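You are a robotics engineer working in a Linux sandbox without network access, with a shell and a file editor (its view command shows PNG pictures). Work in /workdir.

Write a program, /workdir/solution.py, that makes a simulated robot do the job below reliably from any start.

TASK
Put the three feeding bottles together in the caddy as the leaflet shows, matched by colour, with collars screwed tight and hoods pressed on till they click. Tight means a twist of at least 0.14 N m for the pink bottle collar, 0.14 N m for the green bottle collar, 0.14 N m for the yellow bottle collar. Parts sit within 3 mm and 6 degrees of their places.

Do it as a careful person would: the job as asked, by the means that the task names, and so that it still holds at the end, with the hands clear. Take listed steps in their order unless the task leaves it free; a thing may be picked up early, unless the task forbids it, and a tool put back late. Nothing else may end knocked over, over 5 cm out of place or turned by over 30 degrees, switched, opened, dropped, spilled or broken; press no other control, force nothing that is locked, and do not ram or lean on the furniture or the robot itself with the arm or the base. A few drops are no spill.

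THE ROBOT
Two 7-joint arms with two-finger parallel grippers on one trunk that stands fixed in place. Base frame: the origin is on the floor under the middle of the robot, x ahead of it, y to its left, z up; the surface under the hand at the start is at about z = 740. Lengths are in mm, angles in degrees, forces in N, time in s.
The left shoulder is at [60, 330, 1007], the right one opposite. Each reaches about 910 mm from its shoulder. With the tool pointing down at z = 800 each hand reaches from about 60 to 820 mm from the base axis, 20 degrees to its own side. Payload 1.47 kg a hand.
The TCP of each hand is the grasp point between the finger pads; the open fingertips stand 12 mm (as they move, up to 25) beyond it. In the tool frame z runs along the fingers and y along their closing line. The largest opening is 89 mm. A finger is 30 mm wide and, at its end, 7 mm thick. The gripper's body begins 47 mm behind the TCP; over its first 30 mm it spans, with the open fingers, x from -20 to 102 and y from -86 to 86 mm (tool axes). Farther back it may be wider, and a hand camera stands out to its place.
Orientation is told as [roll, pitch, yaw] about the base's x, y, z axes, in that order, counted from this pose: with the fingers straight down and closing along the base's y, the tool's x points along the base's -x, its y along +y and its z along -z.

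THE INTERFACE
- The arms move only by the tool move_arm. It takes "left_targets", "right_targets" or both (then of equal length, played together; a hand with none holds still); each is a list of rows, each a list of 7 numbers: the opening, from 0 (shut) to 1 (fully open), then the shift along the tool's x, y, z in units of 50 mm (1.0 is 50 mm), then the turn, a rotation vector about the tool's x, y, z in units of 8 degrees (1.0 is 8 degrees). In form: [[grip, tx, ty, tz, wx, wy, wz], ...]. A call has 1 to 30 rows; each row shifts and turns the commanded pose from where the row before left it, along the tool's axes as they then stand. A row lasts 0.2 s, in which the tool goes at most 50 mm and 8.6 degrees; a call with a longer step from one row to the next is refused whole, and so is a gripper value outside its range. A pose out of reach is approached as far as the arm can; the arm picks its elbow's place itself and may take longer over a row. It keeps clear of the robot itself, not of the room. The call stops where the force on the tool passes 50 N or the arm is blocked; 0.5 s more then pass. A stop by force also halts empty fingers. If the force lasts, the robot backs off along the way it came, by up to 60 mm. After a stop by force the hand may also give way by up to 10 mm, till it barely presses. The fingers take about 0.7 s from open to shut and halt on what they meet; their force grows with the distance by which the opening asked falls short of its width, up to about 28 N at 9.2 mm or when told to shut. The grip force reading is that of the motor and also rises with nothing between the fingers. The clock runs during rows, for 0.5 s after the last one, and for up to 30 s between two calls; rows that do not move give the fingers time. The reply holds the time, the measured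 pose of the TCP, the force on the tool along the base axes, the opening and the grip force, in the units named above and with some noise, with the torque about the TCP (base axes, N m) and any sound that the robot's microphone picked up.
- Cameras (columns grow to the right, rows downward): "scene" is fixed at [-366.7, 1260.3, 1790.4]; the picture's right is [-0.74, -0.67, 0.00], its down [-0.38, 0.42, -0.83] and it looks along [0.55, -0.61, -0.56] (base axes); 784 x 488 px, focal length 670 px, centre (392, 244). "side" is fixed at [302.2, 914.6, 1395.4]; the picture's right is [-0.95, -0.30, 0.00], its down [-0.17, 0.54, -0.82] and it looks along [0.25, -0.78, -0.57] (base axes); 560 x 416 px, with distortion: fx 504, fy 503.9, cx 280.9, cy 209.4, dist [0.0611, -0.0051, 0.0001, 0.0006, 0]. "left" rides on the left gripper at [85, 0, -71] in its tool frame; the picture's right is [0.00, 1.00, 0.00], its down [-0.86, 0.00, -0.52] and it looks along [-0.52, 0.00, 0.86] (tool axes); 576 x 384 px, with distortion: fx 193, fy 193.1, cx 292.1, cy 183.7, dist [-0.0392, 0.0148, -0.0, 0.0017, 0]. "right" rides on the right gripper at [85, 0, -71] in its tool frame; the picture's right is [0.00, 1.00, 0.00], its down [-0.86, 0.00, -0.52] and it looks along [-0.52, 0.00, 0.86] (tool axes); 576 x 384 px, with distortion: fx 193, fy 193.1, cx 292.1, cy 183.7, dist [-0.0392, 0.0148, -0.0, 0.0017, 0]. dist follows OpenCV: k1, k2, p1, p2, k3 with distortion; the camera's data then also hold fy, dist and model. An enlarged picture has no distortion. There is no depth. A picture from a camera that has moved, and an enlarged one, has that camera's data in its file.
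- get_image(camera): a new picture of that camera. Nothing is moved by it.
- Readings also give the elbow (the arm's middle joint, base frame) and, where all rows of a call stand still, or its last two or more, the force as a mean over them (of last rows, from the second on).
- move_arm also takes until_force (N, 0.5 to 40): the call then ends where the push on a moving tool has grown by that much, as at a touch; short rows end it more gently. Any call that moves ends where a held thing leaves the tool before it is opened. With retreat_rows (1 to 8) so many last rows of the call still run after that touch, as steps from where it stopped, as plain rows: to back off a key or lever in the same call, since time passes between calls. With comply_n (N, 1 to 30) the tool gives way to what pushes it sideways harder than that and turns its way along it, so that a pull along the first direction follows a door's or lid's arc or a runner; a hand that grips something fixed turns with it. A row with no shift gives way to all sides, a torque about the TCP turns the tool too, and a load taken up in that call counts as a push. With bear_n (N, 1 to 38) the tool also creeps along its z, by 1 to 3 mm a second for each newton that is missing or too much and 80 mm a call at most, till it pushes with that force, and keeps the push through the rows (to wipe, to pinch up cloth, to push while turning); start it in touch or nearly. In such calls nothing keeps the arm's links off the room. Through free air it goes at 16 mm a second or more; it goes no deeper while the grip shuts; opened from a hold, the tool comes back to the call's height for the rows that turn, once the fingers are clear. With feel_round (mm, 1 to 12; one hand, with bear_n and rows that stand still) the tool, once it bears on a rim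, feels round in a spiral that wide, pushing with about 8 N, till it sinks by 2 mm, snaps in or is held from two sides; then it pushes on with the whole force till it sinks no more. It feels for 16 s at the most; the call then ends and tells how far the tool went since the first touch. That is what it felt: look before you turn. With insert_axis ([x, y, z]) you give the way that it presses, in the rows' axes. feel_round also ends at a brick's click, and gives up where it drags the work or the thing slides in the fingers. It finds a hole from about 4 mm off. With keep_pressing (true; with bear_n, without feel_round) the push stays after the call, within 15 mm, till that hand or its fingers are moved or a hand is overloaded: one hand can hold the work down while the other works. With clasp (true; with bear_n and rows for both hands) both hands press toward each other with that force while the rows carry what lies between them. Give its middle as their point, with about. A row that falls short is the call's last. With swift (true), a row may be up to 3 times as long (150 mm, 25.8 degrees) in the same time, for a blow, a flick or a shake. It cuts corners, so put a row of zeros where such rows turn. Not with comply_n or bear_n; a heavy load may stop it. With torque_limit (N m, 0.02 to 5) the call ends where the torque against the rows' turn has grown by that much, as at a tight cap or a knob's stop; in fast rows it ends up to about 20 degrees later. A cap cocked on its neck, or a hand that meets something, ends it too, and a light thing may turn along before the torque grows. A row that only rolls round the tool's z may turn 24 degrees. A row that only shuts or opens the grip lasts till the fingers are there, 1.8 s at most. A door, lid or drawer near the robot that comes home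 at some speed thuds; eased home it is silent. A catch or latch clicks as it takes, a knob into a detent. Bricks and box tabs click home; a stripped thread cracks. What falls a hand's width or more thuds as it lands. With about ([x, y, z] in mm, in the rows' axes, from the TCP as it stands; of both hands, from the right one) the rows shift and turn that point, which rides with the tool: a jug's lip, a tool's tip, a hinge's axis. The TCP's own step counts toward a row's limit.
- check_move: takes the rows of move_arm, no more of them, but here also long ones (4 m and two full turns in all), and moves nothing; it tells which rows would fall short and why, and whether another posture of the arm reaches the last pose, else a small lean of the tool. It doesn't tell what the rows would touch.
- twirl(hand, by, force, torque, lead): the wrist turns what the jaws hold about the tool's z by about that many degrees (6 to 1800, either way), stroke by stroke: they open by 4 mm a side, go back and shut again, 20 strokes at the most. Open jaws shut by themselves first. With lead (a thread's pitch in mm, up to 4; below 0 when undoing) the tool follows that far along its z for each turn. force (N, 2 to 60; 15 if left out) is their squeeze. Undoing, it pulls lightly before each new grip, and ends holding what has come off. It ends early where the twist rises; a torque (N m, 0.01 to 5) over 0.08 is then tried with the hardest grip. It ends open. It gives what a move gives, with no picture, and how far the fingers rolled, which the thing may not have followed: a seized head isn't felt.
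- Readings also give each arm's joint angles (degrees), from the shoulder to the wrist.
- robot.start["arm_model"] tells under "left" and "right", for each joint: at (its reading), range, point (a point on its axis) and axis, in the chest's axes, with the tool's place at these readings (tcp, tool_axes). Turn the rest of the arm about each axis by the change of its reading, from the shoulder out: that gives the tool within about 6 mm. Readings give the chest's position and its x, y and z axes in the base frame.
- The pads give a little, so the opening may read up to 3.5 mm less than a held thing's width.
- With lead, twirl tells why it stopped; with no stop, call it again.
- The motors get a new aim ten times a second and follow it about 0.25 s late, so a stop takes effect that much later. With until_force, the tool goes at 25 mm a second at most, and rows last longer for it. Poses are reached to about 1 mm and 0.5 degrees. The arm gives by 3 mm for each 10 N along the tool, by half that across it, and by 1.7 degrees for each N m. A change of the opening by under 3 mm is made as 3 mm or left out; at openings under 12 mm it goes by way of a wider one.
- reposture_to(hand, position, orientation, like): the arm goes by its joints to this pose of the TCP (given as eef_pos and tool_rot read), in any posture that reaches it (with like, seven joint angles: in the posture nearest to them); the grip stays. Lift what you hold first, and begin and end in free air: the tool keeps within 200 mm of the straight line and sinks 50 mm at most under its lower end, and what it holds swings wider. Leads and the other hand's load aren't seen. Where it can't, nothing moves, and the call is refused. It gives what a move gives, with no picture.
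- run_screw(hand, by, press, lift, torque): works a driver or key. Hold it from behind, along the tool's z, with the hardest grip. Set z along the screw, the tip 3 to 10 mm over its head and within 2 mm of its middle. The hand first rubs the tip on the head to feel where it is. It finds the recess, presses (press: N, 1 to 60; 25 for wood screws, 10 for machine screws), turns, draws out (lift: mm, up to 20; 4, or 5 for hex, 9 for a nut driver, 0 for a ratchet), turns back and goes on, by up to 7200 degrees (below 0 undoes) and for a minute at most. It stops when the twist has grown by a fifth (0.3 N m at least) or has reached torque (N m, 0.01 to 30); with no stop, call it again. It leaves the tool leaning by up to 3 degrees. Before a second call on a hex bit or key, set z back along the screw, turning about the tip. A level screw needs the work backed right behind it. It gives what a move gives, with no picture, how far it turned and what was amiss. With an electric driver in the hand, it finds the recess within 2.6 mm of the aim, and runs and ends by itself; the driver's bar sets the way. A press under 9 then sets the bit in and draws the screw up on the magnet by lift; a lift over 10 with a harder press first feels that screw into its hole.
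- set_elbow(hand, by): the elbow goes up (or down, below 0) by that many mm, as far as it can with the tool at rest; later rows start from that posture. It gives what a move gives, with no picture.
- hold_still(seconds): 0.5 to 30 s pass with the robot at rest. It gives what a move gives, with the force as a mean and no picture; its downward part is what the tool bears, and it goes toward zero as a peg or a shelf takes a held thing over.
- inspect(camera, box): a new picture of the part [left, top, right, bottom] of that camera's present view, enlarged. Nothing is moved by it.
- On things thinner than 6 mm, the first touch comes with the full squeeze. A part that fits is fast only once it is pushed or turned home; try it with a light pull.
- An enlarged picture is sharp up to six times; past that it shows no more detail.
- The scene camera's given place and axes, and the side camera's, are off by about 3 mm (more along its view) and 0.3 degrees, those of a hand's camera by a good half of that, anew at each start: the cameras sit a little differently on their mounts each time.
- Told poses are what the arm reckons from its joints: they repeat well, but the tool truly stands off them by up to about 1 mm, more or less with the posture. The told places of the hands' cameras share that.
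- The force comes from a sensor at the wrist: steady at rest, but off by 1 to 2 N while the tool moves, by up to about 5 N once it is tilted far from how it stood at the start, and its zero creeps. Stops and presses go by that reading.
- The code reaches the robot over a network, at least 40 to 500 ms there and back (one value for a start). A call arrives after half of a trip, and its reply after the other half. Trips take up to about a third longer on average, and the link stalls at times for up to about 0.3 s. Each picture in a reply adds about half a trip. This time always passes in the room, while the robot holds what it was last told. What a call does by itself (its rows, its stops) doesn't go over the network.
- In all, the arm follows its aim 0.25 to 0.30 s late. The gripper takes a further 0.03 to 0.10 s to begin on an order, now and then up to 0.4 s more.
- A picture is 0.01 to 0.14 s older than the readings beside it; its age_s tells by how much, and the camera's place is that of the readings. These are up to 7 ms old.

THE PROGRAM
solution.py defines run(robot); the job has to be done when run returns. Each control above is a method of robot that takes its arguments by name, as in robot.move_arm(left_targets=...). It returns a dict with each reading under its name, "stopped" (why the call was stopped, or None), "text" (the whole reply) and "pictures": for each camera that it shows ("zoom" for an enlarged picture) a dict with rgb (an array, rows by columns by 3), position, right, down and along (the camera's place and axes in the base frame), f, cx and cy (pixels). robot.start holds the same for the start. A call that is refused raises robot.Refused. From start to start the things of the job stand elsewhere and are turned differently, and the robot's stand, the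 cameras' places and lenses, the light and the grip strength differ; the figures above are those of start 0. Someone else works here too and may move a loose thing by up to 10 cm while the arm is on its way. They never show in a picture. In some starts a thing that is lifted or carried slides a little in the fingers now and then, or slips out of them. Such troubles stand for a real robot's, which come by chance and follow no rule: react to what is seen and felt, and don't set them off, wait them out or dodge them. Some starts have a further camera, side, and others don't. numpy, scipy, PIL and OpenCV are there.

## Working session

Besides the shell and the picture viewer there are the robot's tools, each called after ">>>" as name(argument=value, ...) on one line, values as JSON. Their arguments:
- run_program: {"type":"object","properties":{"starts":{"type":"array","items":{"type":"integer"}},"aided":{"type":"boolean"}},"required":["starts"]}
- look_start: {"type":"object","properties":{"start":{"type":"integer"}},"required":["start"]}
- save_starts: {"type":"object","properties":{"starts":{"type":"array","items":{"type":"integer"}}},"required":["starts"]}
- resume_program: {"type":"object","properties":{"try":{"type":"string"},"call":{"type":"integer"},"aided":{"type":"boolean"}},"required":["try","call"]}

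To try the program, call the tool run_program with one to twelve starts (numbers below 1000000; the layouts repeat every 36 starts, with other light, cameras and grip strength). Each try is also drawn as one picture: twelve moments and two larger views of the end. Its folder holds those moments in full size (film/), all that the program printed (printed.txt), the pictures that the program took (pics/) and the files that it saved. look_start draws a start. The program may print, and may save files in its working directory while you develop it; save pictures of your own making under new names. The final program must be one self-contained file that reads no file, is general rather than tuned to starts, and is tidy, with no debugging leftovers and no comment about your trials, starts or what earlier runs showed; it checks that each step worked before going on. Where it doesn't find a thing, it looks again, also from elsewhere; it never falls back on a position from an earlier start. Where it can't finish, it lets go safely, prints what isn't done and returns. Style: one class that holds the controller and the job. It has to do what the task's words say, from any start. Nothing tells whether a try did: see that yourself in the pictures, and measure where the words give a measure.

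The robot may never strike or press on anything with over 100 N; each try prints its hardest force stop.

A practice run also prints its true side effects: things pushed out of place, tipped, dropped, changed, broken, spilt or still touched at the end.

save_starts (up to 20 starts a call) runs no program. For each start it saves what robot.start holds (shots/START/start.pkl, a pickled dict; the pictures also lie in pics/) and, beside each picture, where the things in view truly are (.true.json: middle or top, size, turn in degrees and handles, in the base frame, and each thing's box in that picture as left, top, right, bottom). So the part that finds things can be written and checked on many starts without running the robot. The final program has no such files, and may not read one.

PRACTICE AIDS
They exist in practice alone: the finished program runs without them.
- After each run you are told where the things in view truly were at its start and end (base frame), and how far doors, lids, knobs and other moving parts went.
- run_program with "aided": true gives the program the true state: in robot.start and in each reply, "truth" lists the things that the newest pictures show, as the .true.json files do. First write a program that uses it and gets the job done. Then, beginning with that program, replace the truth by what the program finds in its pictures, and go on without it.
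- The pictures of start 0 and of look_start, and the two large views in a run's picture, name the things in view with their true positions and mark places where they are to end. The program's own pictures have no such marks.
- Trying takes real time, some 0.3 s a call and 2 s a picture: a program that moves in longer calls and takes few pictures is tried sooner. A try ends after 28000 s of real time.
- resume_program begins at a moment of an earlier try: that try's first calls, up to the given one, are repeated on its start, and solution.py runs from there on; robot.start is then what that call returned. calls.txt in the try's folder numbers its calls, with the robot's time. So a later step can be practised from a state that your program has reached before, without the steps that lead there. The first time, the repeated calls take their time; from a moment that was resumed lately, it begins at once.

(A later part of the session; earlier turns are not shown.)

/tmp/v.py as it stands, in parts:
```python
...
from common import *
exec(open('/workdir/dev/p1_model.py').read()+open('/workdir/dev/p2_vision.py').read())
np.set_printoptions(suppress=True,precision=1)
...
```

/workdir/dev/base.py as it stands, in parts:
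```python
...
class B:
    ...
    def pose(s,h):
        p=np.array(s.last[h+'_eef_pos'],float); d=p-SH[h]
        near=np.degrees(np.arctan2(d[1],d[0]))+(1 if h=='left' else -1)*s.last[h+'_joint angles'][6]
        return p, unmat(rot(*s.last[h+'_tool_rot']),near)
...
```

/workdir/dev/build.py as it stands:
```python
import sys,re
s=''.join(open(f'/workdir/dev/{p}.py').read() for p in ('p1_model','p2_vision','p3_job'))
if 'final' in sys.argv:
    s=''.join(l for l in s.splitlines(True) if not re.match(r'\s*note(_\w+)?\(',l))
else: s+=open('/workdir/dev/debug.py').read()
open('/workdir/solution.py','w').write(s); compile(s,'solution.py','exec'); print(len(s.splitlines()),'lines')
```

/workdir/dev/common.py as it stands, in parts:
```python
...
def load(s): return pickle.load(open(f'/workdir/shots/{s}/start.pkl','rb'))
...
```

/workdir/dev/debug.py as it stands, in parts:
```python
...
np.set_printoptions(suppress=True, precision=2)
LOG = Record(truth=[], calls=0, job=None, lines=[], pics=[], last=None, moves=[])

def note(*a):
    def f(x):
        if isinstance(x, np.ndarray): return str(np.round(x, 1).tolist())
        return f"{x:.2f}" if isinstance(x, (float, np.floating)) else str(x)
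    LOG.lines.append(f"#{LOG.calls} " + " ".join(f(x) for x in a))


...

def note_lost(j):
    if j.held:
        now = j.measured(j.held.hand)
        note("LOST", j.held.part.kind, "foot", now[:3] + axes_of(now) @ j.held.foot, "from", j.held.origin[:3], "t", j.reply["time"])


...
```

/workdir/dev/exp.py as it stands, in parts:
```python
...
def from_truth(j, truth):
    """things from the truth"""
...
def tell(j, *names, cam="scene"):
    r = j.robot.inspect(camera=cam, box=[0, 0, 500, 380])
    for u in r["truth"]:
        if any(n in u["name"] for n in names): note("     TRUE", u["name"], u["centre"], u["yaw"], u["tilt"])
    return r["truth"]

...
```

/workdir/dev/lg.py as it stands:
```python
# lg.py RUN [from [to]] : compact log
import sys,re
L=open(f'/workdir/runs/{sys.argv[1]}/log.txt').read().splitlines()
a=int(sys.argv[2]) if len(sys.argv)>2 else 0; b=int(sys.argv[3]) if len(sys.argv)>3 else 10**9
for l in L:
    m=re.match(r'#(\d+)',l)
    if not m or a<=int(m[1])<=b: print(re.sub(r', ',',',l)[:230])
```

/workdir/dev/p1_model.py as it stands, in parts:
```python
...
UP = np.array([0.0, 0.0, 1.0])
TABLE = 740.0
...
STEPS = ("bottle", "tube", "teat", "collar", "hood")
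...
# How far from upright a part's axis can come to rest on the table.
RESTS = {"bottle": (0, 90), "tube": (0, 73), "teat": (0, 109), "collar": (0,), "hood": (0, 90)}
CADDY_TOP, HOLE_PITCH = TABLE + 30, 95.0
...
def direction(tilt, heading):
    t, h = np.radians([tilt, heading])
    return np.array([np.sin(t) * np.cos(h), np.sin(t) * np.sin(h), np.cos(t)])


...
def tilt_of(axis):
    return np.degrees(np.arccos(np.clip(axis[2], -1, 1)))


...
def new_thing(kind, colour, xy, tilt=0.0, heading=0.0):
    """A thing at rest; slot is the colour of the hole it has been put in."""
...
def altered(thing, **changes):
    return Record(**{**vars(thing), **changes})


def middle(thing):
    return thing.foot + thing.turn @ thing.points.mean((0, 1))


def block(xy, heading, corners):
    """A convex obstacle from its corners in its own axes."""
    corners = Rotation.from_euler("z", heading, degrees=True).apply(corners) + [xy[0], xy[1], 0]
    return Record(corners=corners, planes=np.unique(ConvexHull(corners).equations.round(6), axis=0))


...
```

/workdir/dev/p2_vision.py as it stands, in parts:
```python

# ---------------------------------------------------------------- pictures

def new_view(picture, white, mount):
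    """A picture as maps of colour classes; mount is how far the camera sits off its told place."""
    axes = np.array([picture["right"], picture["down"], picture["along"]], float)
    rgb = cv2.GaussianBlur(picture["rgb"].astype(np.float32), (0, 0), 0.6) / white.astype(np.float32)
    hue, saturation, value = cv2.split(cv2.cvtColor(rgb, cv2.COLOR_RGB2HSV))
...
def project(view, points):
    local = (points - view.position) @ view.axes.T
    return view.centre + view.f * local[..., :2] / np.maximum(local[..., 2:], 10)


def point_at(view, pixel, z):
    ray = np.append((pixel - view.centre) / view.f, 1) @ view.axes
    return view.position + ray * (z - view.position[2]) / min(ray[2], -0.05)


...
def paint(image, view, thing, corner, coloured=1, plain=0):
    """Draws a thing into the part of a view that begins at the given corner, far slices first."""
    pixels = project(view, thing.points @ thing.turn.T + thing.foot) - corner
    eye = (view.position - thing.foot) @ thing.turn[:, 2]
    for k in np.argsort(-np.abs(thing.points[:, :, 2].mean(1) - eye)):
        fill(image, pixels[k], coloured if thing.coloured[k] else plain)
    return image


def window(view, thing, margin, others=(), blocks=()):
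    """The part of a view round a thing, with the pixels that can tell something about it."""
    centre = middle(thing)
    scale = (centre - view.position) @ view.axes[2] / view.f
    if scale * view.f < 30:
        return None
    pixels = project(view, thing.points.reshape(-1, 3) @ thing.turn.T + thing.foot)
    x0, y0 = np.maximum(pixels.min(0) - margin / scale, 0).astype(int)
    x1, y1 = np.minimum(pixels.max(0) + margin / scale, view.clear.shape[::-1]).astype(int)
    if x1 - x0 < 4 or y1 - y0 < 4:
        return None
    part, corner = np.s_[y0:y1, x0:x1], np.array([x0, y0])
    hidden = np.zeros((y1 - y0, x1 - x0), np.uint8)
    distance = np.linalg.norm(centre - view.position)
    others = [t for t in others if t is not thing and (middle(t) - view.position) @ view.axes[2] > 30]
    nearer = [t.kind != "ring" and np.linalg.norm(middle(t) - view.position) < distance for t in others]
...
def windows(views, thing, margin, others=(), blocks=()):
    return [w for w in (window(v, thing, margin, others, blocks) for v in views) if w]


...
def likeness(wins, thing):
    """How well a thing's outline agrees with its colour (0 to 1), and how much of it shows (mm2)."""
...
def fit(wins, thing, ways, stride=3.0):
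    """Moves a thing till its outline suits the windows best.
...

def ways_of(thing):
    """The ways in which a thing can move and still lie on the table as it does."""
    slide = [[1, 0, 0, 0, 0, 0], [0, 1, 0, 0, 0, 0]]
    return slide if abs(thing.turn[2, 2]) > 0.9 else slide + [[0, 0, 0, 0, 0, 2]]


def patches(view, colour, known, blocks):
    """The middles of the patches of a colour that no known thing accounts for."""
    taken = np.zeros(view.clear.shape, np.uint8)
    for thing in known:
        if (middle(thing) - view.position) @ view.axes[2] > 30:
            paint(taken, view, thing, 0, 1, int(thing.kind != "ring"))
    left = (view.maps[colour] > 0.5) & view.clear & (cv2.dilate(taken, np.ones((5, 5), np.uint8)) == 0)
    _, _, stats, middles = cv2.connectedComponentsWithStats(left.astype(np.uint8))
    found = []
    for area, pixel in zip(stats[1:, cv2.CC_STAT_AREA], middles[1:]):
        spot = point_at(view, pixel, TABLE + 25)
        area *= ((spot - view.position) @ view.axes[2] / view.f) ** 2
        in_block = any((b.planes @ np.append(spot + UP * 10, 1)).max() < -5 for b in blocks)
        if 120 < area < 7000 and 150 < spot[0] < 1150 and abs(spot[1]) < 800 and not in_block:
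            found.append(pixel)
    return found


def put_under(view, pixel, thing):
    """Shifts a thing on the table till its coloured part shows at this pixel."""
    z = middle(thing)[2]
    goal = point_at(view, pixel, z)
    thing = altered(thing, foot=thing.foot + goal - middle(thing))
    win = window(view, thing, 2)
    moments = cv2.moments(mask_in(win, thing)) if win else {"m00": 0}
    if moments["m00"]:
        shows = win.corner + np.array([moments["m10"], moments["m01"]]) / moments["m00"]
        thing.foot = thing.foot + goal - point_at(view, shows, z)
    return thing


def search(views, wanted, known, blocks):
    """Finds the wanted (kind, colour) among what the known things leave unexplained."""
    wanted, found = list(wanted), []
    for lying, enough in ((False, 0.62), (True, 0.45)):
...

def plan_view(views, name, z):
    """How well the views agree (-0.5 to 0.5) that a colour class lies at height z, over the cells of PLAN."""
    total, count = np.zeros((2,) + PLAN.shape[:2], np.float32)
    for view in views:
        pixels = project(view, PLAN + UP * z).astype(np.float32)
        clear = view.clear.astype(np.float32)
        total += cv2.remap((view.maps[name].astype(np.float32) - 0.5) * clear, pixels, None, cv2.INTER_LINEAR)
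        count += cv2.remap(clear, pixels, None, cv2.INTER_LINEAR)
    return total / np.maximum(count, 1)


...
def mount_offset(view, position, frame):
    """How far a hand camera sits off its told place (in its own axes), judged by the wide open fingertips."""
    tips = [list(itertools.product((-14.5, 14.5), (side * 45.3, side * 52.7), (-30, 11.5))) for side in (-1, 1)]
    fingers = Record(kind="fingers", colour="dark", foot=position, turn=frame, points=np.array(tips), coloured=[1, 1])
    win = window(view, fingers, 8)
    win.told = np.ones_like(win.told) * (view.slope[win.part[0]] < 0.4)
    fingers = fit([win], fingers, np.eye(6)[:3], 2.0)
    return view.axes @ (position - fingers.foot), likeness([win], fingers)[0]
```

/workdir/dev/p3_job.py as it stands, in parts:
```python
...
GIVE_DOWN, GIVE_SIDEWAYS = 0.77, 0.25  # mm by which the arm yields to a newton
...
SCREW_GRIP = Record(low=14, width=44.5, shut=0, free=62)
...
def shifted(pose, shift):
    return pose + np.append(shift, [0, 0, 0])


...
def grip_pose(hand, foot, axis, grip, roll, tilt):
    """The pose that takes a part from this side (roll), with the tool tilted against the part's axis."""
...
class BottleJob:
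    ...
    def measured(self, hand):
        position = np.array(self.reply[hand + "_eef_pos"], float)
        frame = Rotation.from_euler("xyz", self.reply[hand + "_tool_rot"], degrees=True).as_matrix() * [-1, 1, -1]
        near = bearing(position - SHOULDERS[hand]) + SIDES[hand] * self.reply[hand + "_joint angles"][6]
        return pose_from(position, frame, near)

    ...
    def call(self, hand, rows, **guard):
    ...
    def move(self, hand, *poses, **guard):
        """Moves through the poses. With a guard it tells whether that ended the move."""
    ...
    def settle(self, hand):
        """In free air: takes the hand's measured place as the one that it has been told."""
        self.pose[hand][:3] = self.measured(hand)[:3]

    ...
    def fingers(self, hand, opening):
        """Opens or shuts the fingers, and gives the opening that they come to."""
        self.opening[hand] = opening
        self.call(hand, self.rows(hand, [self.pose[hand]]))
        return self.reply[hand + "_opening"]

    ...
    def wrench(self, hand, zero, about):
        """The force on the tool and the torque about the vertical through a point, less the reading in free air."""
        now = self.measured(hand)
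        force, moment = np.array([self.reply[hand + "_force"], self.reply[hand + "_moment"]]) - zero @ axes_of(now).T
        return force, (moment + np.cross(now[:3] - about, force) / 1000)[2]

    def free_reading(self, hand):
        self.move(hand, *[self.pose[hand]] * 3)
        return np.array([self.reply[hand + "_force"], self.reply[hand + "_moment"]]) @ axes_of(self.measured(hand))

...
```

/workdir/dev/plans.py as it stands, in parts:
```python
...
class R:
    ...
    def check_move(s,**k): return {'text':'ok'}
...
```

```bash
cd /workdir && cat > dev/e2.py <<'E'
def experiment(j):
    hand = "right"
    j.opening[hand] = 62
    tr = tell(j, "pink feeding", "caddy")
    from_truth(j, tr)
    c = [u for u in tr if "pink bottle collar" in u["name"]][0]["centre"]
    foot = np.array([c[0] + 0.3, c[1], 855.0]); base = np.array([foot[0], foot[1], 746.0])

    def at(roll, give=np.zeros(3)):
        return shifted(grip_pose(hand, foot, UP, SCREW_GRIP, roll, 0), give)
    roll = j.pose[hand][5]
    j.move(hand, at(roll), at(60))
    roll = 60
    for fz, limits, step in ((15, (0.08, 0.13, 0.2), 4), (30, (0.13, 0.2, 0.3), 4), (30, (0.2, 0.3), 1)):
        for limit in limits:
            j.move(hand, at(roll)); j.settle(hand); j.move(hand, at(roll))
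            zero = j.free_reading(hand)
            j.fingers(hand, 0)
            give, force = np.zeros(3), np.zeros(3)
            for k in range(2):
                give += np.append(force[:2] * GIVE_SIDEWAYS, (force[2] - fz) * GIVE_DOWN)
                j.move(hand, *[at(roll, give)] * 3)
                force, torque = j.wrench(hand, zero, foot)
            way = [at(roll - step * k, give) for k in range(1, 7)]
            stop = j.call(hand, j.rows(hand, way), torque_limit=limit)
            force, torque = j.wrench(hand, zero, foot)
            turned = roll - j.measured(hand)[5]
            note("COND", fz, limit, step, "turned", turned, force, torque, stop)
            j.fingers(hand, 62) if False else None
            j.pose[hand] = way[-1] if not stop else j.measured(hand)
            roll = j.measured(hand)[5]
            j.move(hand, at(roll))
            j.fingers(hand, 62)
    j.move(hand, at(roll), at(6))
    grip = Record(low=48, width=54, shut=0, free=74)
    for tilt, az in ((88, 6), (80, 6), (-60, 186), (-60, -174), (-70, -174)):
        p = grip_pose("left", base, UP, grip, az, tilt)
        for dh in (0, 360, -360):
            q = p + [0, 0, 0, 0, 0, dh]
            if abs(q[5] + 35) > 230: continue
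            back = shifted(q, -direction(90, 6) * 90)
            high = shifted(back, UP * 150)
            rows = j.rows("left", [high, back, shifted(q, -direction(90, 6) * 60), shifted(q, -direction(90, 6) * 40), shifted(q, -direction(90, 6) * 20), q], step=150, turn=30)
            note("CHECK", tilt, az, q, len(rows), j.robot.check_move(left_targets=rows)["text"].replace("\n", " | ")[:400])
E
python dev/exp.py e2; sed -i 's/\[:230\])/[:480])/' dev/lg.py
```

```text
(no output)
```

>>> resume_program(try="runs/016_start1", call=447, aided=true)

```text
start 1: the program ran to its end; ended at 904 s after 83 calls; force stops 0; side effects: none; picture: runs/018_start1/film.png
truly, at the start (base frame, mm): bottle caddy middle [579.0, 44.0, 755.0], turned 96.0 degrees; pink feeding bottle middle [709.0, 356.0, 800.0], turned -8.0 degrees; vent tube middle [456.0, 64.0, 773.0], turned 44.0 degrees; teat middle [730.0, -385.0, 761.0], turned 73.0 degrees; green feeding bottle middle [713.0, 168.0, 800.0], turned -112.0 degrees; vent tube middle [776.0, -126.0, 773.0], turned 58.0 degrees; teat middle [757.0, 14.0, 761.0], turned 115.0 degrees; yellow feeding bottle middle [742.0, 271.0, 800.0], turned -150.0 degrees; vent tube middle [691.0, 89.0, 773.0], turned -163.0 degrees; teat middle [565.0, -197.0, 761.0], turned -82.0 degrees; pink bottle collar middle [501.0, -209.0, 750.0], turned -177.0 degrees; pink bottle hood middle [565.0, 414.0, 765.0], turned 121.0 degrees; green bottle collar middle [503.0, -396.0, 750.0], turned -41.0 degrees; green bottle hood middle [602.0, 288.0, 765.0], turned -70.0 degrees; yellow bottle collar middle [426.0, -82.0, 750.0], turned 45.0 degrees; yellow bottle hood middle [437.0, 264.0, 765.0], turned 82.0 degrees
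truly, at the end (base frame, mm): bottle caddy middle [581.0, 45.0, 755.0], turned 96.0 degrees; pink feeding bottle middle [590.0, -50.0, 806.0], turned -108.0 degrees; vent tube middle [570.0, 140.0, 850.0], turned 56.0 degrees; teat middle [591.0, -50.0, 890.0], turned 27.0 degrees; green feeding bottle middle [580.0, 45.0, 806.0], turned 17.0 degrees; teat middle [570.0, 140.0, 890.0], turned 119.0 degrees; yellow feeding bottle middle [571.0, 140.0, 806.0], turned -165.0 degrees; teat middle [579.0, 45.0, 890.0], turned 94.0 degrees; pink bottle collar middle [590.0, -50.0, 865.0], turned 117.0 degrees; pink bottle hood middle [565.0, 414.0, 765.0], turned 121.0 degrees; green bottle collar middle [580.0, 45.0, 865.0], turned 161.0 degrees; green bottle hood middle [602.0, 288.0, 765.0], turned -70.0 degrees; yellow bottle collar middle [426.0, -82.0, 750.0], turned 45.0 degrees; yellow bottle hood middle [437.0, 264.0, 765.0], turned 82.0 degrees; leaflet middle [960.0, -5.0, 873.0], turned -89.0 degrees
```

```bash
cd /workdir && python dev/lg.py 018_start1 | grep -v '>>'
```

```text
#1      TRUE bottle caddy [580.0,45.0,755.0] 96.00 0
#1      TRUE pink feeding bottle [589.0,-50.0,806.0] -90.00 0
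#9 COND 15 0.08 4 turned 1.20 [-0.4,-0.3,0.9] 0.00 stopped in row 2 (right hand): the torque grew by the amount asked; the commanded pose is now the measured one
#18 COND 15 0.13 4 turned 0.80 [-0.0,-0.3,0.4] -0.01 stopped in row 2 (right hand): the torque grew by the amount asked; the commanded pose is now the measured one
#27 COND 15 0.20 4 turned 2.70 [-0.4,-0.4,0.8] 0.00 stopped in row 3 (right hand): the torque grew by the amount asked; the commanded pose is now the measured one
#36 COND 30 0.13 4 turned 0.70 [-0.9,-0.3,2.4] -0.02 stopped in row 2 (right hand): the torque grew by the amount asked; the commanded pose is now the measured one
#45 COND 30 0.20 4 turned 1.20 [-0.7,-1.1,2.9] -0.03 stopped in row 2 (right hand): the torque grew by the amount asked; the commanded pose is now the measured one
#54 COND 30 0.30 4 turned 3.90 [-0.8,-0.4,2.4] 0.01 stopped in row 3 (right hand): the torque grew by the amount asked; the commanded pose is now the measured one
#63 COND 30 0.20 1 turned 3.00 [-1.7,-0.3,3.8] 0.00 stopped in row 5 (right hand): the torque grew by the amount asked; the commanded pose is now the measured one
#72 COND 30 0.30 1 turned 4.51 [-1.0,-0.9,1.9] 0.02 stopped in row 6 (right hand): the torque grew by the amount asked; the commanded pose is now the measured one
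#76 CHECK 88 6 [575.3,-51.5,809.8,87.5,9.2,6.0] 9 left hand would fall short: row 4 (row 4: the arm would meet the robot's body; short by 97.0 mm and 10.0 degrees; another posture of the arm reaches the last pose)
#77 CHECK 80 6 [576.4,-51.4,812.7,79.6,8.4,6.0] 9 left hand would fall short: row 5,6,7,8,9 (row 5: the arm would meet the robot's body; short by 67.0 mm and 0.0 degrees; another posture of the arm reaches the last pose)
#78 CHECK -60 186 [580.4,-50.9,818.2,59.7,6.3,-174.0] 12 every row is in reach
#79 CHECK -60 186 [580.4,-50.9,818.2,59.7,6.3,186.0] 13 left hand would fall short: row 7,8,9,10,11,12,13 (row 7: the arm would meet the robot's body; short by 11.0 mm and 3.0 degrees; another posture of the arm reaches the last pose)
#80 CHECK -60 -174 [580.4,-50.9,818.2,59.7,6.3,-174.0] 12 every row is in reach
#81 CHECK -60 -174 [580.4,-50.9,818.2,59.7,6.3,186.0] 13 left hand would fall short: row 7,8,9,10,11,12,13 (row 7: the arm would meet the robot's body; short by 11.0 mm and 3.0 degrees; another posture of the arm reaches the last pose)
#82 CHECK -70 -174 [578.3,-51.2,815.7,69.6,7.3,-174.0] 13 left hand would fall short: row 9 (row 9: the arm would meet the robot's body; short by 27.0 mm and 0.0 degrees; another posture of the arm reaches the last pose)
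#83 CHECK -70 -174 [578.3,-51.2,815.7,69.6,7.3,186.0] 13 left hand would fall short: row 7,8,9,10,11,12,13 (row 7: the arm would meet the robot's body; short by 36.0 mm and 12.0 degrees; another posture of the arm reaches the last pose)
#83 cpu 0.39
```

```bash
cd /workdir && cat > dev/e3.py <<'E'
def experiment(j):
    hand = "right"
    j.opening[hand] = 62
    tr = tell(j, "pink feeding", "caddy")
    from_truth(j, tr)
    c = [u for u in tr if "pink bottle collar" in u["name"]][0]["centre"]
    foot = np.array([c[0] + 0.3, c[1], 855.0]); base = np.array([foot[0], foot[1], 746.0])

    def at(roll, give=np.zeros(3)):
        return shifted(grip_pose(hand, foot, UP, SCREW_GRIP, roll, 0), give)
    roll = j.pose[hand][5]
    j.move(hand, at(roll), at(60))
    roll = 60
    for fz, limits, step in ((0, (0.08,), 7), (15, (0.28, 0.36), 2), (30, (0.4, 0.5, 0.6), 2), (30, (0.08, 0.13, 0.2, 0.3, 0.13), -4), (30, (0.13,), 4)):
        for limit in limits:
            j.move(hand, at(roll)); j.settle(hand); j.move(hand, at(roll))
            zero = j.free_reading(hand)
            give, force = np.zeros(3), np.zeros(3)
            if fz:
                j.fingers(hand, 0)
                for k in range(2):
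                    give += np.append(force[:2] * GIVE_SIDEWAYS, (force[2] - fz) * GIVE_DOWN)
                    j.move(hand, *[at(roll, give)] * 3)
                    force, torque = j.wrench(hand, zero, foot)
            way = [at(roll - step * k, give) for k in range(1, 9)]
            stop = j.call(hand, j.rows(hand, way), torque_limit=limit)
            force, torque = j.wrench(hand, zero, foot)
            turned = roll - j.measured(hand)[5]
            note("COND", fz, limit, step, "turned", turned, force, torque, (stop or "")[:18])
            j.pose[hand] = way[-1] if not stop else j.measured(hand)
            roll = j.measured(hand)[5]
            j.move(hand, at(roll))
            j.fingers(hand, 62)
            if step < 0 or limit in (0.6, 0.13): tell(j, "pink feeding", "pink bottle collar")
E
python dev/exp.py e3
```

```text
(no output)
```

>>> resume_program(try="runs/016_start1", call=447, aided=true)

```text
start 1: the program ran to its end; ended at 955 s after 114 calls; force stops 0; side effects: none; picture: runs/019_start1/film.png
truly, at the start (base frame, mm): bottle caddy middle [579.0, 44.0, 755.0], turned 96.0 degrees; pink feeding bottle middle [709.0, 356.0, 800.0], turned -8.0 degrees; vent tube middle [456.0, 64.0, 773.0], turned 44.0 degrees; teat middle [730.0, -385.0, 761.0], turned 73.0 degrees; green feeding bottle middle [713.0, 168.0, 800.0], turned -112.0 degrees; vent tube middle [776.0, -126.0, 773.0], turned 58.0 degrees; teat middle [757.0, 14.0, 761.0], turned 115.0 degrees; yellow feeding bottle middle [742.0, 271.0, 800.0], turned -150.0 degrees; vent tube middle [691.0, 89.0, 773.0], turned -163.0 degrees; teat middle [565.0, -197.0, 761.0], turned -82.0 degrees; pink bottle collar middle [501.0, -209.0, 750.0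], turned -177.0 degrees; pink bottle hood middle [565.0, 414.0, 765.0], turned 121.0 degrees; green bottle collar middle [503.0, -396.0, 750.0], turned -41.0 degrees; green bottle hood middle [602.0, 288.0, 765.0], turned -70.0 degrees; yellow bottle collar middle [426.0, -82.0, 750.0], turned 45.0 degrees; yellow bottle hood middle [437.0, 264.0, 765.0], turned 82.0 degrees
truly, at the end (base frame, mm): bottle caddy middle [581.0, 45.0, 755.0], turned 96.0 degrees; pink feeding bottle middle [590.0, -50.0, 806.0], turned -142.0 degrees; vent tube middle [570.0, 140.0, 850.0], turned 55.0 degrees; teat middle [590.0, -50.0, 890.0], turned -14.0 degrees; green feeding bottle middle [580.0, 45.0, 806.0], turned 17.0 degrees; teat middle [570.0, 140.0, 890.0], turned 119.0 degrees; yellow feeding bottle middle [571.0, 140.0, 806.0], turned -166.0 degrees; teat middle [579.0, 45.0, 890.0], turned 94.0 degrees; pink bottle collar middle [590.0, -50.0, 866.0], turned 120.0 degrees; pink bottle hood middle [565.0, 414.0, 765.0], turned 121.0 degrees; green bottle collar middle [580.0, 45.0, 865.0], turned 161.0 degrees; green bottle hood middle [602.0, 288.0, 765.0], turned -70.0 degrees; yellow bottle collar middle [426.0, -82.0, 750.0], turned 45.0 degrees; yellow bottle hood middle [437.0, 264.0, 765.0], turned 82.0 degrees; leaflet middle [960.0, -5.0, 873.0], turned -89.0 degrees
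```

```bash
cd /workdir && python dev/lg.py 019_start1 | grep -v '>> ..stopped'
```

```text
#1      TRUE bottle caddy [580.0,45.0,755.0] 96.00 0
#1      TRUE pink feeding bottle [589.0,-50.0,806.0] -90.00 0
#6 COND 0 0.08 7 turned 56.20 [-0.6,0.3,0.1] 0.01 
#15 COND 15 0.28 2 turned 15.90 [0.3,0.5,11.6] 0.06 
#24 COND 15 0.36 2 turned 15.90 [-0.4,0.7,14.1] 0.10 
#33 COND 30 0.40 2 turned 2.60 [-1.1,-0.0,1.5] -0.01 stopped in row 3 (
#42 COND 30 0.50 2 turned 2.70 [-1.1,-0.0,1.2] -0.01 stopped in row 3 (
#51 COND 30 0.60 2 turned 15.60 [-2.4,-1.3,28.7] 0.31 
#54      TRUE pink feeding bottle [589.0,-49.0,806.0] -138.00 0
#54      TRUE pink bottle collar [589.0,-49.0,865.0] 86.00 0
#61 COND 30 0.08 -4 turned -0.40 [-1.8,-0.2,1.9] 0.01 stopped in row 2 (
#64      TRUE pink feeding bottle [589.0,-49.0,806.0] -141.00 0
#64      TRUE pink bottle collar [589.0,-49.0,865.0] 87.00 0
#71 COND 30 0.13 -4 turned -0.50 [-1.7,-0.2,1.6] 0.02 stopped in row 2 (
#74      TRUE pink feeding bottle [589.0,-49.0,806.0] -143.00 0
#74      TRUE pink bottle collar [589.0,-49.0,865.0] 87.00 0
#81 COND 30 0.20 -4 turned -1.00 [-0.6,-0.1,2.6] -0.01 stopped in row 2 (
#84      TRUE pink feeding bottle [589.0,-49.0,806.0] -145.00 0
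#84      TRUE pink bottle collar [589.0,-49.0,865.0] 88.00 0
#91 COND 30 0.30 -4 turned -31.80 [-2.5,-0.9,28.2] -0.02 
#94      TRUE pink feeding bottle [589.0,-49.0,806.0] -143.00 0
#94      TRUE pink bottle collar [589.0,-49.0,866.0] 120.00 0
#101 COND 30 0.13 -4 turned -31.80 [-4.7,-1.1,28.7] 0.01 
#104      TRUE pink feeding bottle [589.0,-50.0,806.0] -142.00 0
#104      TRUE pink bottle collar [589.0,-50.0,866.0] 152.00 0
#111 COND 30 0.13 4 turned 31.70 [-5.1,-2.5,29.2] 0.00 
#114      TRUE pink feeding bottle [590.0,-50.0,806.0] -142.00 0
#114      TRUE pink bottle collar [590.0,-50.0,866.0] 120.00 0
#114 cpu 0.65
```

```bash
cd /workdir
python - <<'E'
import pickle,numpy as np
for run,rng in (('016_start4',(1,135)),):
    M=pickle.load(open(f'/workdir/runs/{run}/moves.pkl','rb'))
    for c,k,r in M:
        h='left' if 'left_targets' in k else 'right'
        p=np.array(r[h+'_eef_pos'])
        if abs(p[2]-1070)<4 and (c<23 or 90<c<112 or c>272): print(c,h,np.round(p).astype(int),np.round(r[h+'_joint angles']).astype(int),np.round(r[h+'_elbow']).astype(int), r['time'])
E
sed -n 1,60p dev/kin.py
```

```text
1 left [ 380  500 1070] [ 14 -57 -37 145 -26  56  -8] [-149  412 1203] 6.1
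2 right [ 379 -500 1070] [-12 -46 -19 146   1  52 -29] [-117 -308 1245] 12.1
3 left [ 400  429 1070] [ 14 -57 -27 151 -24  50   2] [-147  406 1206] 13.2
5 left [ 401  128 1069] [ 23 -38  14 144 -15  47  44] [ -72  372 1270] 15.5
7 left [ 621  130 1069] [ 14   1   9 111 -20  39  36] [ 115  308 1299] 17.4
9 left [ 620  430 1070] [  2  -5 -13 118   9  34 -18] [  86  341 1303] 19.6
12 left [ 381  498 1071] [-10 -47 -21 146  -2  51 -27] [-121  319 1243] 22.5
13 right [ 401 -430 1070] [-10 -50  -9 152   4  47 -20] [-130 -304 1235] 23.6
15 right [ 401 -130 1070] [ -5 -46  35 144  14  47  21] [-120 -284 1240] 26.6
17 right [ 620 -130 1070] [-31   2  54 110 -22  40  37] [ 118 -315 1299] 29.1
19 right [ 620 -429 1071] [-37  -5  25 118  15  35 -22] [  90 -325 1303] 31.3
22 right [ 379 -500 1069] [-42 -43   4 146  25  56 -49] [ -59 -219 1256] 33.6
92 left [ 380  499 1069] [-26 -44  -8 146  13  52 -39] [ -91  264 1255] 142.4
93 right [ 379 -500 1070] [-68 -47  21 144  42  66 -63] [  10 -155 1243] 143.3
94 left [ 400  431 1070] [-24 -49   1 151  18  48 -32] [-111  252 1238] 145.1
96 left [ 400  130 1070] [-18 -55  44 143  29  52   9] [-136  229 1207] 147.3
98 left [ 619  130 1070] [-73 -17  90 112   9  37  16] [  86  234 1288] 149.9
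100 left [ 619  431 1070] [-56  -7  43 118  19  36 -25] [  92  314 1302] 152.3
102 left [ 381  499 1071] [-56 -44  14 144  35  60 -57] [ -24  185 1253] 155.2
103 right [ 402 -432 1070] [-62 -56  27 148  49  64 -56] [ -20 -126 1208] 157.0
105 right [ 403 -130 1069] [-27 -62  48 141  40  57   1] [-138 -185 1175] 159.9
107 right [ 623 -131 1069] [-77 -32  86 110  34  42   0] [  75 -168 1256] 162.5
109 right [ 621 -431 1071] [-80 -11  65 117  28  38 -31] [ 101 -288 1299] 164.7
111 right [ 380 -499 1070] [-66 -46  20 144  41  64 -62] [   3 -159 1244] 167.4
273 right [ 381 -500 1070] [-84 -52  30 142  52  75 -71] [  66 -124 1221] 404.5
274 left [ 400  430 1070] [-77 -64  33 147  58  76 -63] [  35   86 1175] 405.6
276 left [ 400  129 1070] [-38 -74  50 140  52  68  -8] [-130  132 1122] 408.5
278 left [ 619  129 1070] [-80 -51  78 108  57  55 -13] [  73  104 1200] 411.1
280 left [ 619  430 1070] [-100  -30   75  115   53   50  -46] [ 132  208 1268] 413.4
282 left [ 380  499 1069] [-79 -50  28 143  49  72 -69] [  47  133 1229] 415.5
283 right [ 400 -429 1070] [-77 -64  33 147  58  76 -62] [  34  -85 1174] 416.6
285 right [ 401 -129 1069] [-38 -74  50 140  52  67  -8] [-129 -131 1122] 419.5
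287 right [ 621 -132 1070] [-81 -51  79 107  56  55 -13] [  75 -104 1200] 421.4
289 right [ 620 -430 1070] [-100  -29   76  115   53   50  -46] [ 133 -209 1269] 423.6
291 right [ 379 -499 1070] [-79 -51  28 143  49  72 -68] [  46 -131 1228] 425.6
292 left [ 380  501 1070] [-79 -50  28 142  49  72 -69] [  48  134 1231] 431.2
293 right [ 380 -500 1070] [-79 -50  28 143  49  71 -68] [  47 -132 1229] 432.1
import numpy as np
from scipy.spatial.transform import Rotation as Rot
def fk(m,q,chest=(0,0,1007.)):
    R=np.eye(3); t=np.zeros(3); pts=[]; axs=[]
    for p,a,q0,qi in zip(m['point'],m['axis'],m['at'],q):
        p=np.array(p); a=np.array(a); a=a/np.linalg.norm(a)
        pts.append(R@p+t+chest); axs.append(R@a)
        Ri=Rot.from_rotvec(a*np.radians(qi-q0)).as_matrix()
        t=t+R@(p-Ri@p); R=R@Ri
    return R@np.array(m['tcp'])+t+chest, R@np.array(m['tool_axes']).T, np.array(pts), np.array(axs)
```

```bash
cd /workdir && cp dev/p3_job.py dev/p3_old.txt && python - <<'E'
def rep(a,b):
    global s
    assert s.count(a)==1,(s.count(a),a)
    s=s.replace(a,b)
def between(a,b,new):
    global s
    i=s.index(a); j=s.index(b,i); s=s[:i]+new+s[j:]
s=open('dev/p1_model.py').read()
rep('"collar": (0,), "hood": (0, 90)}','"collar": (0, 90, 180), "hood": (0, 90, 180)}')
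rep('''def block(xy''','''def points_of(thing):
    return thing.points.reshape(-1, 3) @ thing.turn.T + thing.foot


def upright(thing):
    return thing.turn[2, 2] > 0.99


def apart(a, b):
    return np.linalg.norm((middle(a) - middle(b))[:2])


def block(xy''')
open('dev/p1_model.py','w').write(s)

s=open('dev/p2_vision.py').read()
rep('''    """Draws a thing into the part of a view that begins at the given corner, far slices first."""''','''    """Draws a thing into the part of a view that begins at the given corner: far slices first, holes last."""''')
rep('''    for k in np.argsort(-np.abs(thing.points[:, :, 2].mean(1) - eye)):
''','''    heights = thing.points[:, :, 2]
    hole = (np.ptp(heights, axis=1) == 0) & np.logical_not(thing.coloured)
    for k in np.argsort(-np.abs(heights.mean(1) - eye) * ~hole):
''')
rep("project(view, thing.points.reshape(-1, 3) @ thing.turn.T + thing.foot)\n    x0","project(view, points_of(thing))\n    x0")
between('def ways_of','def plan_view','''def ways_of(thing):
    """The ways in which a thing can move and still rest as it does."""
    return SLIDES if abs(thing.turn[2, 2]) > 0.9 else SLIDES + [[0, 0, 0, 0, 0, 2]]


def all_ways(thing):
    return SHIFTS + [[0, 0, 0, *across * 2] for across in thing.turn.T[:2]]


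def fitted(views, thing, ways, others, blocks, margin=20):
    """The thing where the views put it, and how well it suits them there."""
    thing = fit(windows(views, thing, margin, others, blocks), thing, ways)
    score, shown = likeness(windows(views, thing, 8, others, blocks), thing)
    return score * min(1, shown / 500), thing


def unexplained(view, colour, known):
    """The pixels of a colour that no known thing accounts for."""
    taken = np.zeros(view.clear.shape, np.uint8)
    for thing in known:
        if (middle(thing) - view.position) @ view.axes[2] > 30:
            paint(taken, view, thing, 0, 1, int(thing.kind != "ring"))
    return ((view.maps[colour] > 0.5) & view.clear & (cv2.dilate(taken, np.ones((5, 5), np.uint8)) == 0)).astype(np.uint8)


def spots_of(views, colour, known, blocks):
    """The places in space where several views show an unexplained patch of a colour."""
    masks = [unexplained(view, colour, known) for view in views]
    soft = [cv2.GaussianBlur(mask.astype(np.float32), (0, 0), 3) for mask in masks]
    spots = []
    for view, mask in zip(views, masks):
        _, _, stats, pixels = cv2.connectedComponentsWithStats(mask)
        for area, pixel in zip(stats[1:, cv2.CC_STAT_AREA], pixels[1:]):
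            ray = np.array([point_at(view, pixel, z) for z in np.arange(TABLE + 8, TABLE + 180, 4)])
            area *= ((ray[5] - view.position) @ view.axes[2] / view.f) ** 2
            if 120 < area < 7000 and 150 < ray[5, 0] < 1150 and abs(ray[5, 1]) < 800:
                votes = sum(cv2.remap(s, project(v, ray[None]).astype(np.float32), None, cv2.INTER_LINEAR)[0]
                            for v, s in zip(views, soft))
                spots.append((votes.max(), ray[votes.argmax()]))
    kept = []
    for votes, spot in sorted(spots, key=lambda s: -s[0]):
        outside = all((solid.planes @ np.append(spot, 1)).max() > 3 for solid in blocks)
        if votes > 0.6 and outside and all(np.linalg.norm(spot - other) > 25 for other in kept):
            kept.append(spot)
    return kept[:12]


def tint_centre(thing):
    """The middle of a thing's largest coloured slice."""
    sizes = np.ptp(thing.points, axis=1).prod(1) * thing.coloured
    return thing.foot + thing.turn @ thing.points[sizes.argmax()].mean(0)


def resting_at(kind, colour, spot, tilts):
    """The ways in which a part can rest on the table with its colour above or under a spot."""
    things = [new_thing(kind, colour, (0, 0), tilt, heading)
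              for tilt in tilts for heading in (range(0, 360, 30) if tilt % 180 else (0,))]
    return [altered(t, foot=t.foot + (spot - tint_centre(t)) * [1, 1, 0]) for t in things]


def floating_at(kind, colour, spot):
    things = resting_at(kind, colour, spot, (0, 35, 70, 105, 140, 180))
    return [altered(t, foot=t.foot + spot - tint_centre(t)) for t in things]


def best_of(views, guesses, count, ways, others, blocks):
    """Fits the likeliest few of some rough guesses, and gives the best with its score."""
    guesses = sorted(guesses, key=lambda t: -likeness(windows(views, t, 8), t)[0])
    tried = []
    for guess in guesses:
        if len(tried) < count and all(guess.turn[:, 2] @ t.turn[:, 2] < 0.7 for t in tried):
            tried.append(guess)
    return max((fitted(views, t, ways(t), others, blocks) for t in tried), key=lambda result: result[0])


def true_rest(views, score, thing, others, blocks):
    """Tries whether a thing rather lies in another way, or is propped up on something."""
    results = [(score * (1.04 if upright(thing) else 1), thing)]
    for tilt in RESTS[thing.kind][1:]:
        guesses = resting_at(thing.kind, thing.colour, tint_centre(thing), [tilt])
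        results.append(best_of(views, guesses, 1 if upright(thing) else 3, ways_of, others, blocks))
    score, thing = max(results, key=lambda result: result[0])
    free_score, free = fitted(views, thing, all_ways(thing), others, blocks, 12)
    note_rest(results, free_score, free)
    return free if free_score > score + 0.07 and points_of(free)[:, 2].min() > TABLE - 5 else thing


def search(views, wanted, known, blocks):
    """Finds the wanted (kind, colour) among what the known things leave unexplained."""
    wanted, found = list(wanted), []
    for stage, enough in (("standing", 0.62), ("lying", 0.55), ("anywhere", 0.45)):
        seen, guesses = known + [thing for _, thing in found], []
        for colour in sorted({colour for _, colour in wanted}):
            kinds = [kind for kind in STEPS if (kind, colour) in wanted]
            for spot, kind in itertools.product(spots_of(views, colour, seen, blocks), kinds):
                rough = resting_at(kind, colour, spot, (0,) if stage == "standing" else RESTS[kind])
                guesses.append(best_of(views, rough, 3, ways_of, seen, blocks))
                if stage == "anywhere":
                    score, thing = best_of(views, floating_at(kind, colour, spot), 4, all_ways, seen, blocks)
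                    guesses.append((score - 0.07, thing))
        for score, thing in sorted(guesses, key=lambda guess: -guess[0]):
            alone = all(np.linalg.norm(middle(thing) - middle(t)) > 18 for _, t in found)
            if score > enough and alone and (thing.kind, thing.colour) in wanted:
                wanted.remove((thing.kind, thing.colour))
                found.append((score, thing))
    things = [thing for _, thing in found]
    return [true_rest(views, score, thing, known + [t for t in things if t is not thing], blocks) for score, thing in found]


''')
rep('''# ---------------------------------------------------------------- pictures
''','''# ---------------------------------------------------------------- pictures

SHIFTS = np.eye(6)[:3].tolist()
SLIDES = SHIFTS[:2]

''')
rep("fit([win], fingers, np.eye(6)[:3], 2.0)","fit([win], fingers, SHIFTS, 2.0)")
open('dev/p2_vision.py','w').write(s)

s=open('dev/debug.py').read()
rep('def note_lost','''def note_rest(results, free_score, free):
    t = results[0][1]
    LOG.rests.append((t.kind, t.colour, [(round(float(a), 2), int(tilt_of(b.turn[:, 2]))) for a, b in results], round(float(free_score), 2), int(tilt_of(free.turn[:, 2])), np.round(middle(free) - middle(t)).tolist()))


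def note_lost''')
rep("moves=[])","moves=[], rests=[], surveys=[], recent=[])")
open('dev/debug.py','w').write(s)
E
python dev/build.py; cat /tmp/v.py
```

```text
1243 lines
import sys,time; sys.path.insert(0,'/workdir/dev')
from common import *
exec(open('/workdir/dev/p1_model.py').read()+open('/workdir/dev/p2_vision.py').read())
np.set_printoptions(suppress=True,precision=1)
WANT=[(k,c) for k in ('bottle','collar','hood') for c in COLOURS]+[('tube','blue'),('teat','yellow')]*3
def note(*a): print(*[np.round(x,2) if not isinstance(x,str) else x for x in a],end='; ')
def tkey(t):
    n=t['name']
    return ('tube','blue') if 'tube' in n else ('teat','yellow') if n=='teat' else (n.split()[-1],n.split()[0])
def trues(s):
    out=[]
    for t in truth(s%36):
        if 'caddy' in t['name']:
            for i,c in enumerate(COLOURS): out.append((('ring',c),np.array(t['centre'])+(i-1)*95*direction(90,t['yaw']),0))
        elif 'leaf' not in t['name']: out.append((tkey(t),np.array(t['centre']),t['tilt']))
    return out
def centre(t): return t.foot+t.turn[:,2]*PROFILES[t.kind][-1 if t.kind!='collar' else 1][2]/2
def getviews(s,tag='wide',mount=None):
    S,T=pickle.load(open(f'/workdir/runs/014_start{s}/survey.pkl','rb'))
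    white={h:table_colour([c for hh,tg,c,*_ in S if hh==h and tg=='wide']) for h in ('left','right')}
    V=[]
    for h,tg,c,p,r,j in S:
        if tg==tag:
            v=new_view(c,white[h],np.zeros(3) if mount is None else mount[h]); v.hand=h; v.rgb=c['rgb']; v.tcp=p; v.rot=r; V.append(v)
    return V,white
from base import rot
def mounts(s): return {v.hand:mount_offset(v,np.array(v.tcp),rot(*v.rot))[0] for v in getviews(s,'finger')[0]}
STARTS=[39,58,31,41,70,47,27,55,35,18]
if __name__=='__main__':
  for s in map(int,sys.argv[1:]):
    V,white=getviews(s,mount=mounts(s)); t0=time.time()
    B=find_fixtures(V); RG=find_rings(V); t1=time.time()
    F=search(V,WANT,RG,B)+[altered(r,score=likeness(windows(V,r,8),r)[0]) for r in RG]; print(s,len(F),'time',round(t1-t0,1),round(time.time()-t1,1))
    TT=trues(s); K={}
    for t in F:
        e=min(((centre(t)-p)[:2] for k,p,_ in TT if k==(t.kind,t.colour)),key=np.linalg.norm)
        K.setdefault(t.kind,[]).append((t.score,np.linalg.norm(e)))
    print('   ',*[f'{k} {min(a for a,b in v):.2f} {max(b for a,b in v):.1f} |' for k,v in sorted(K.items())])
```

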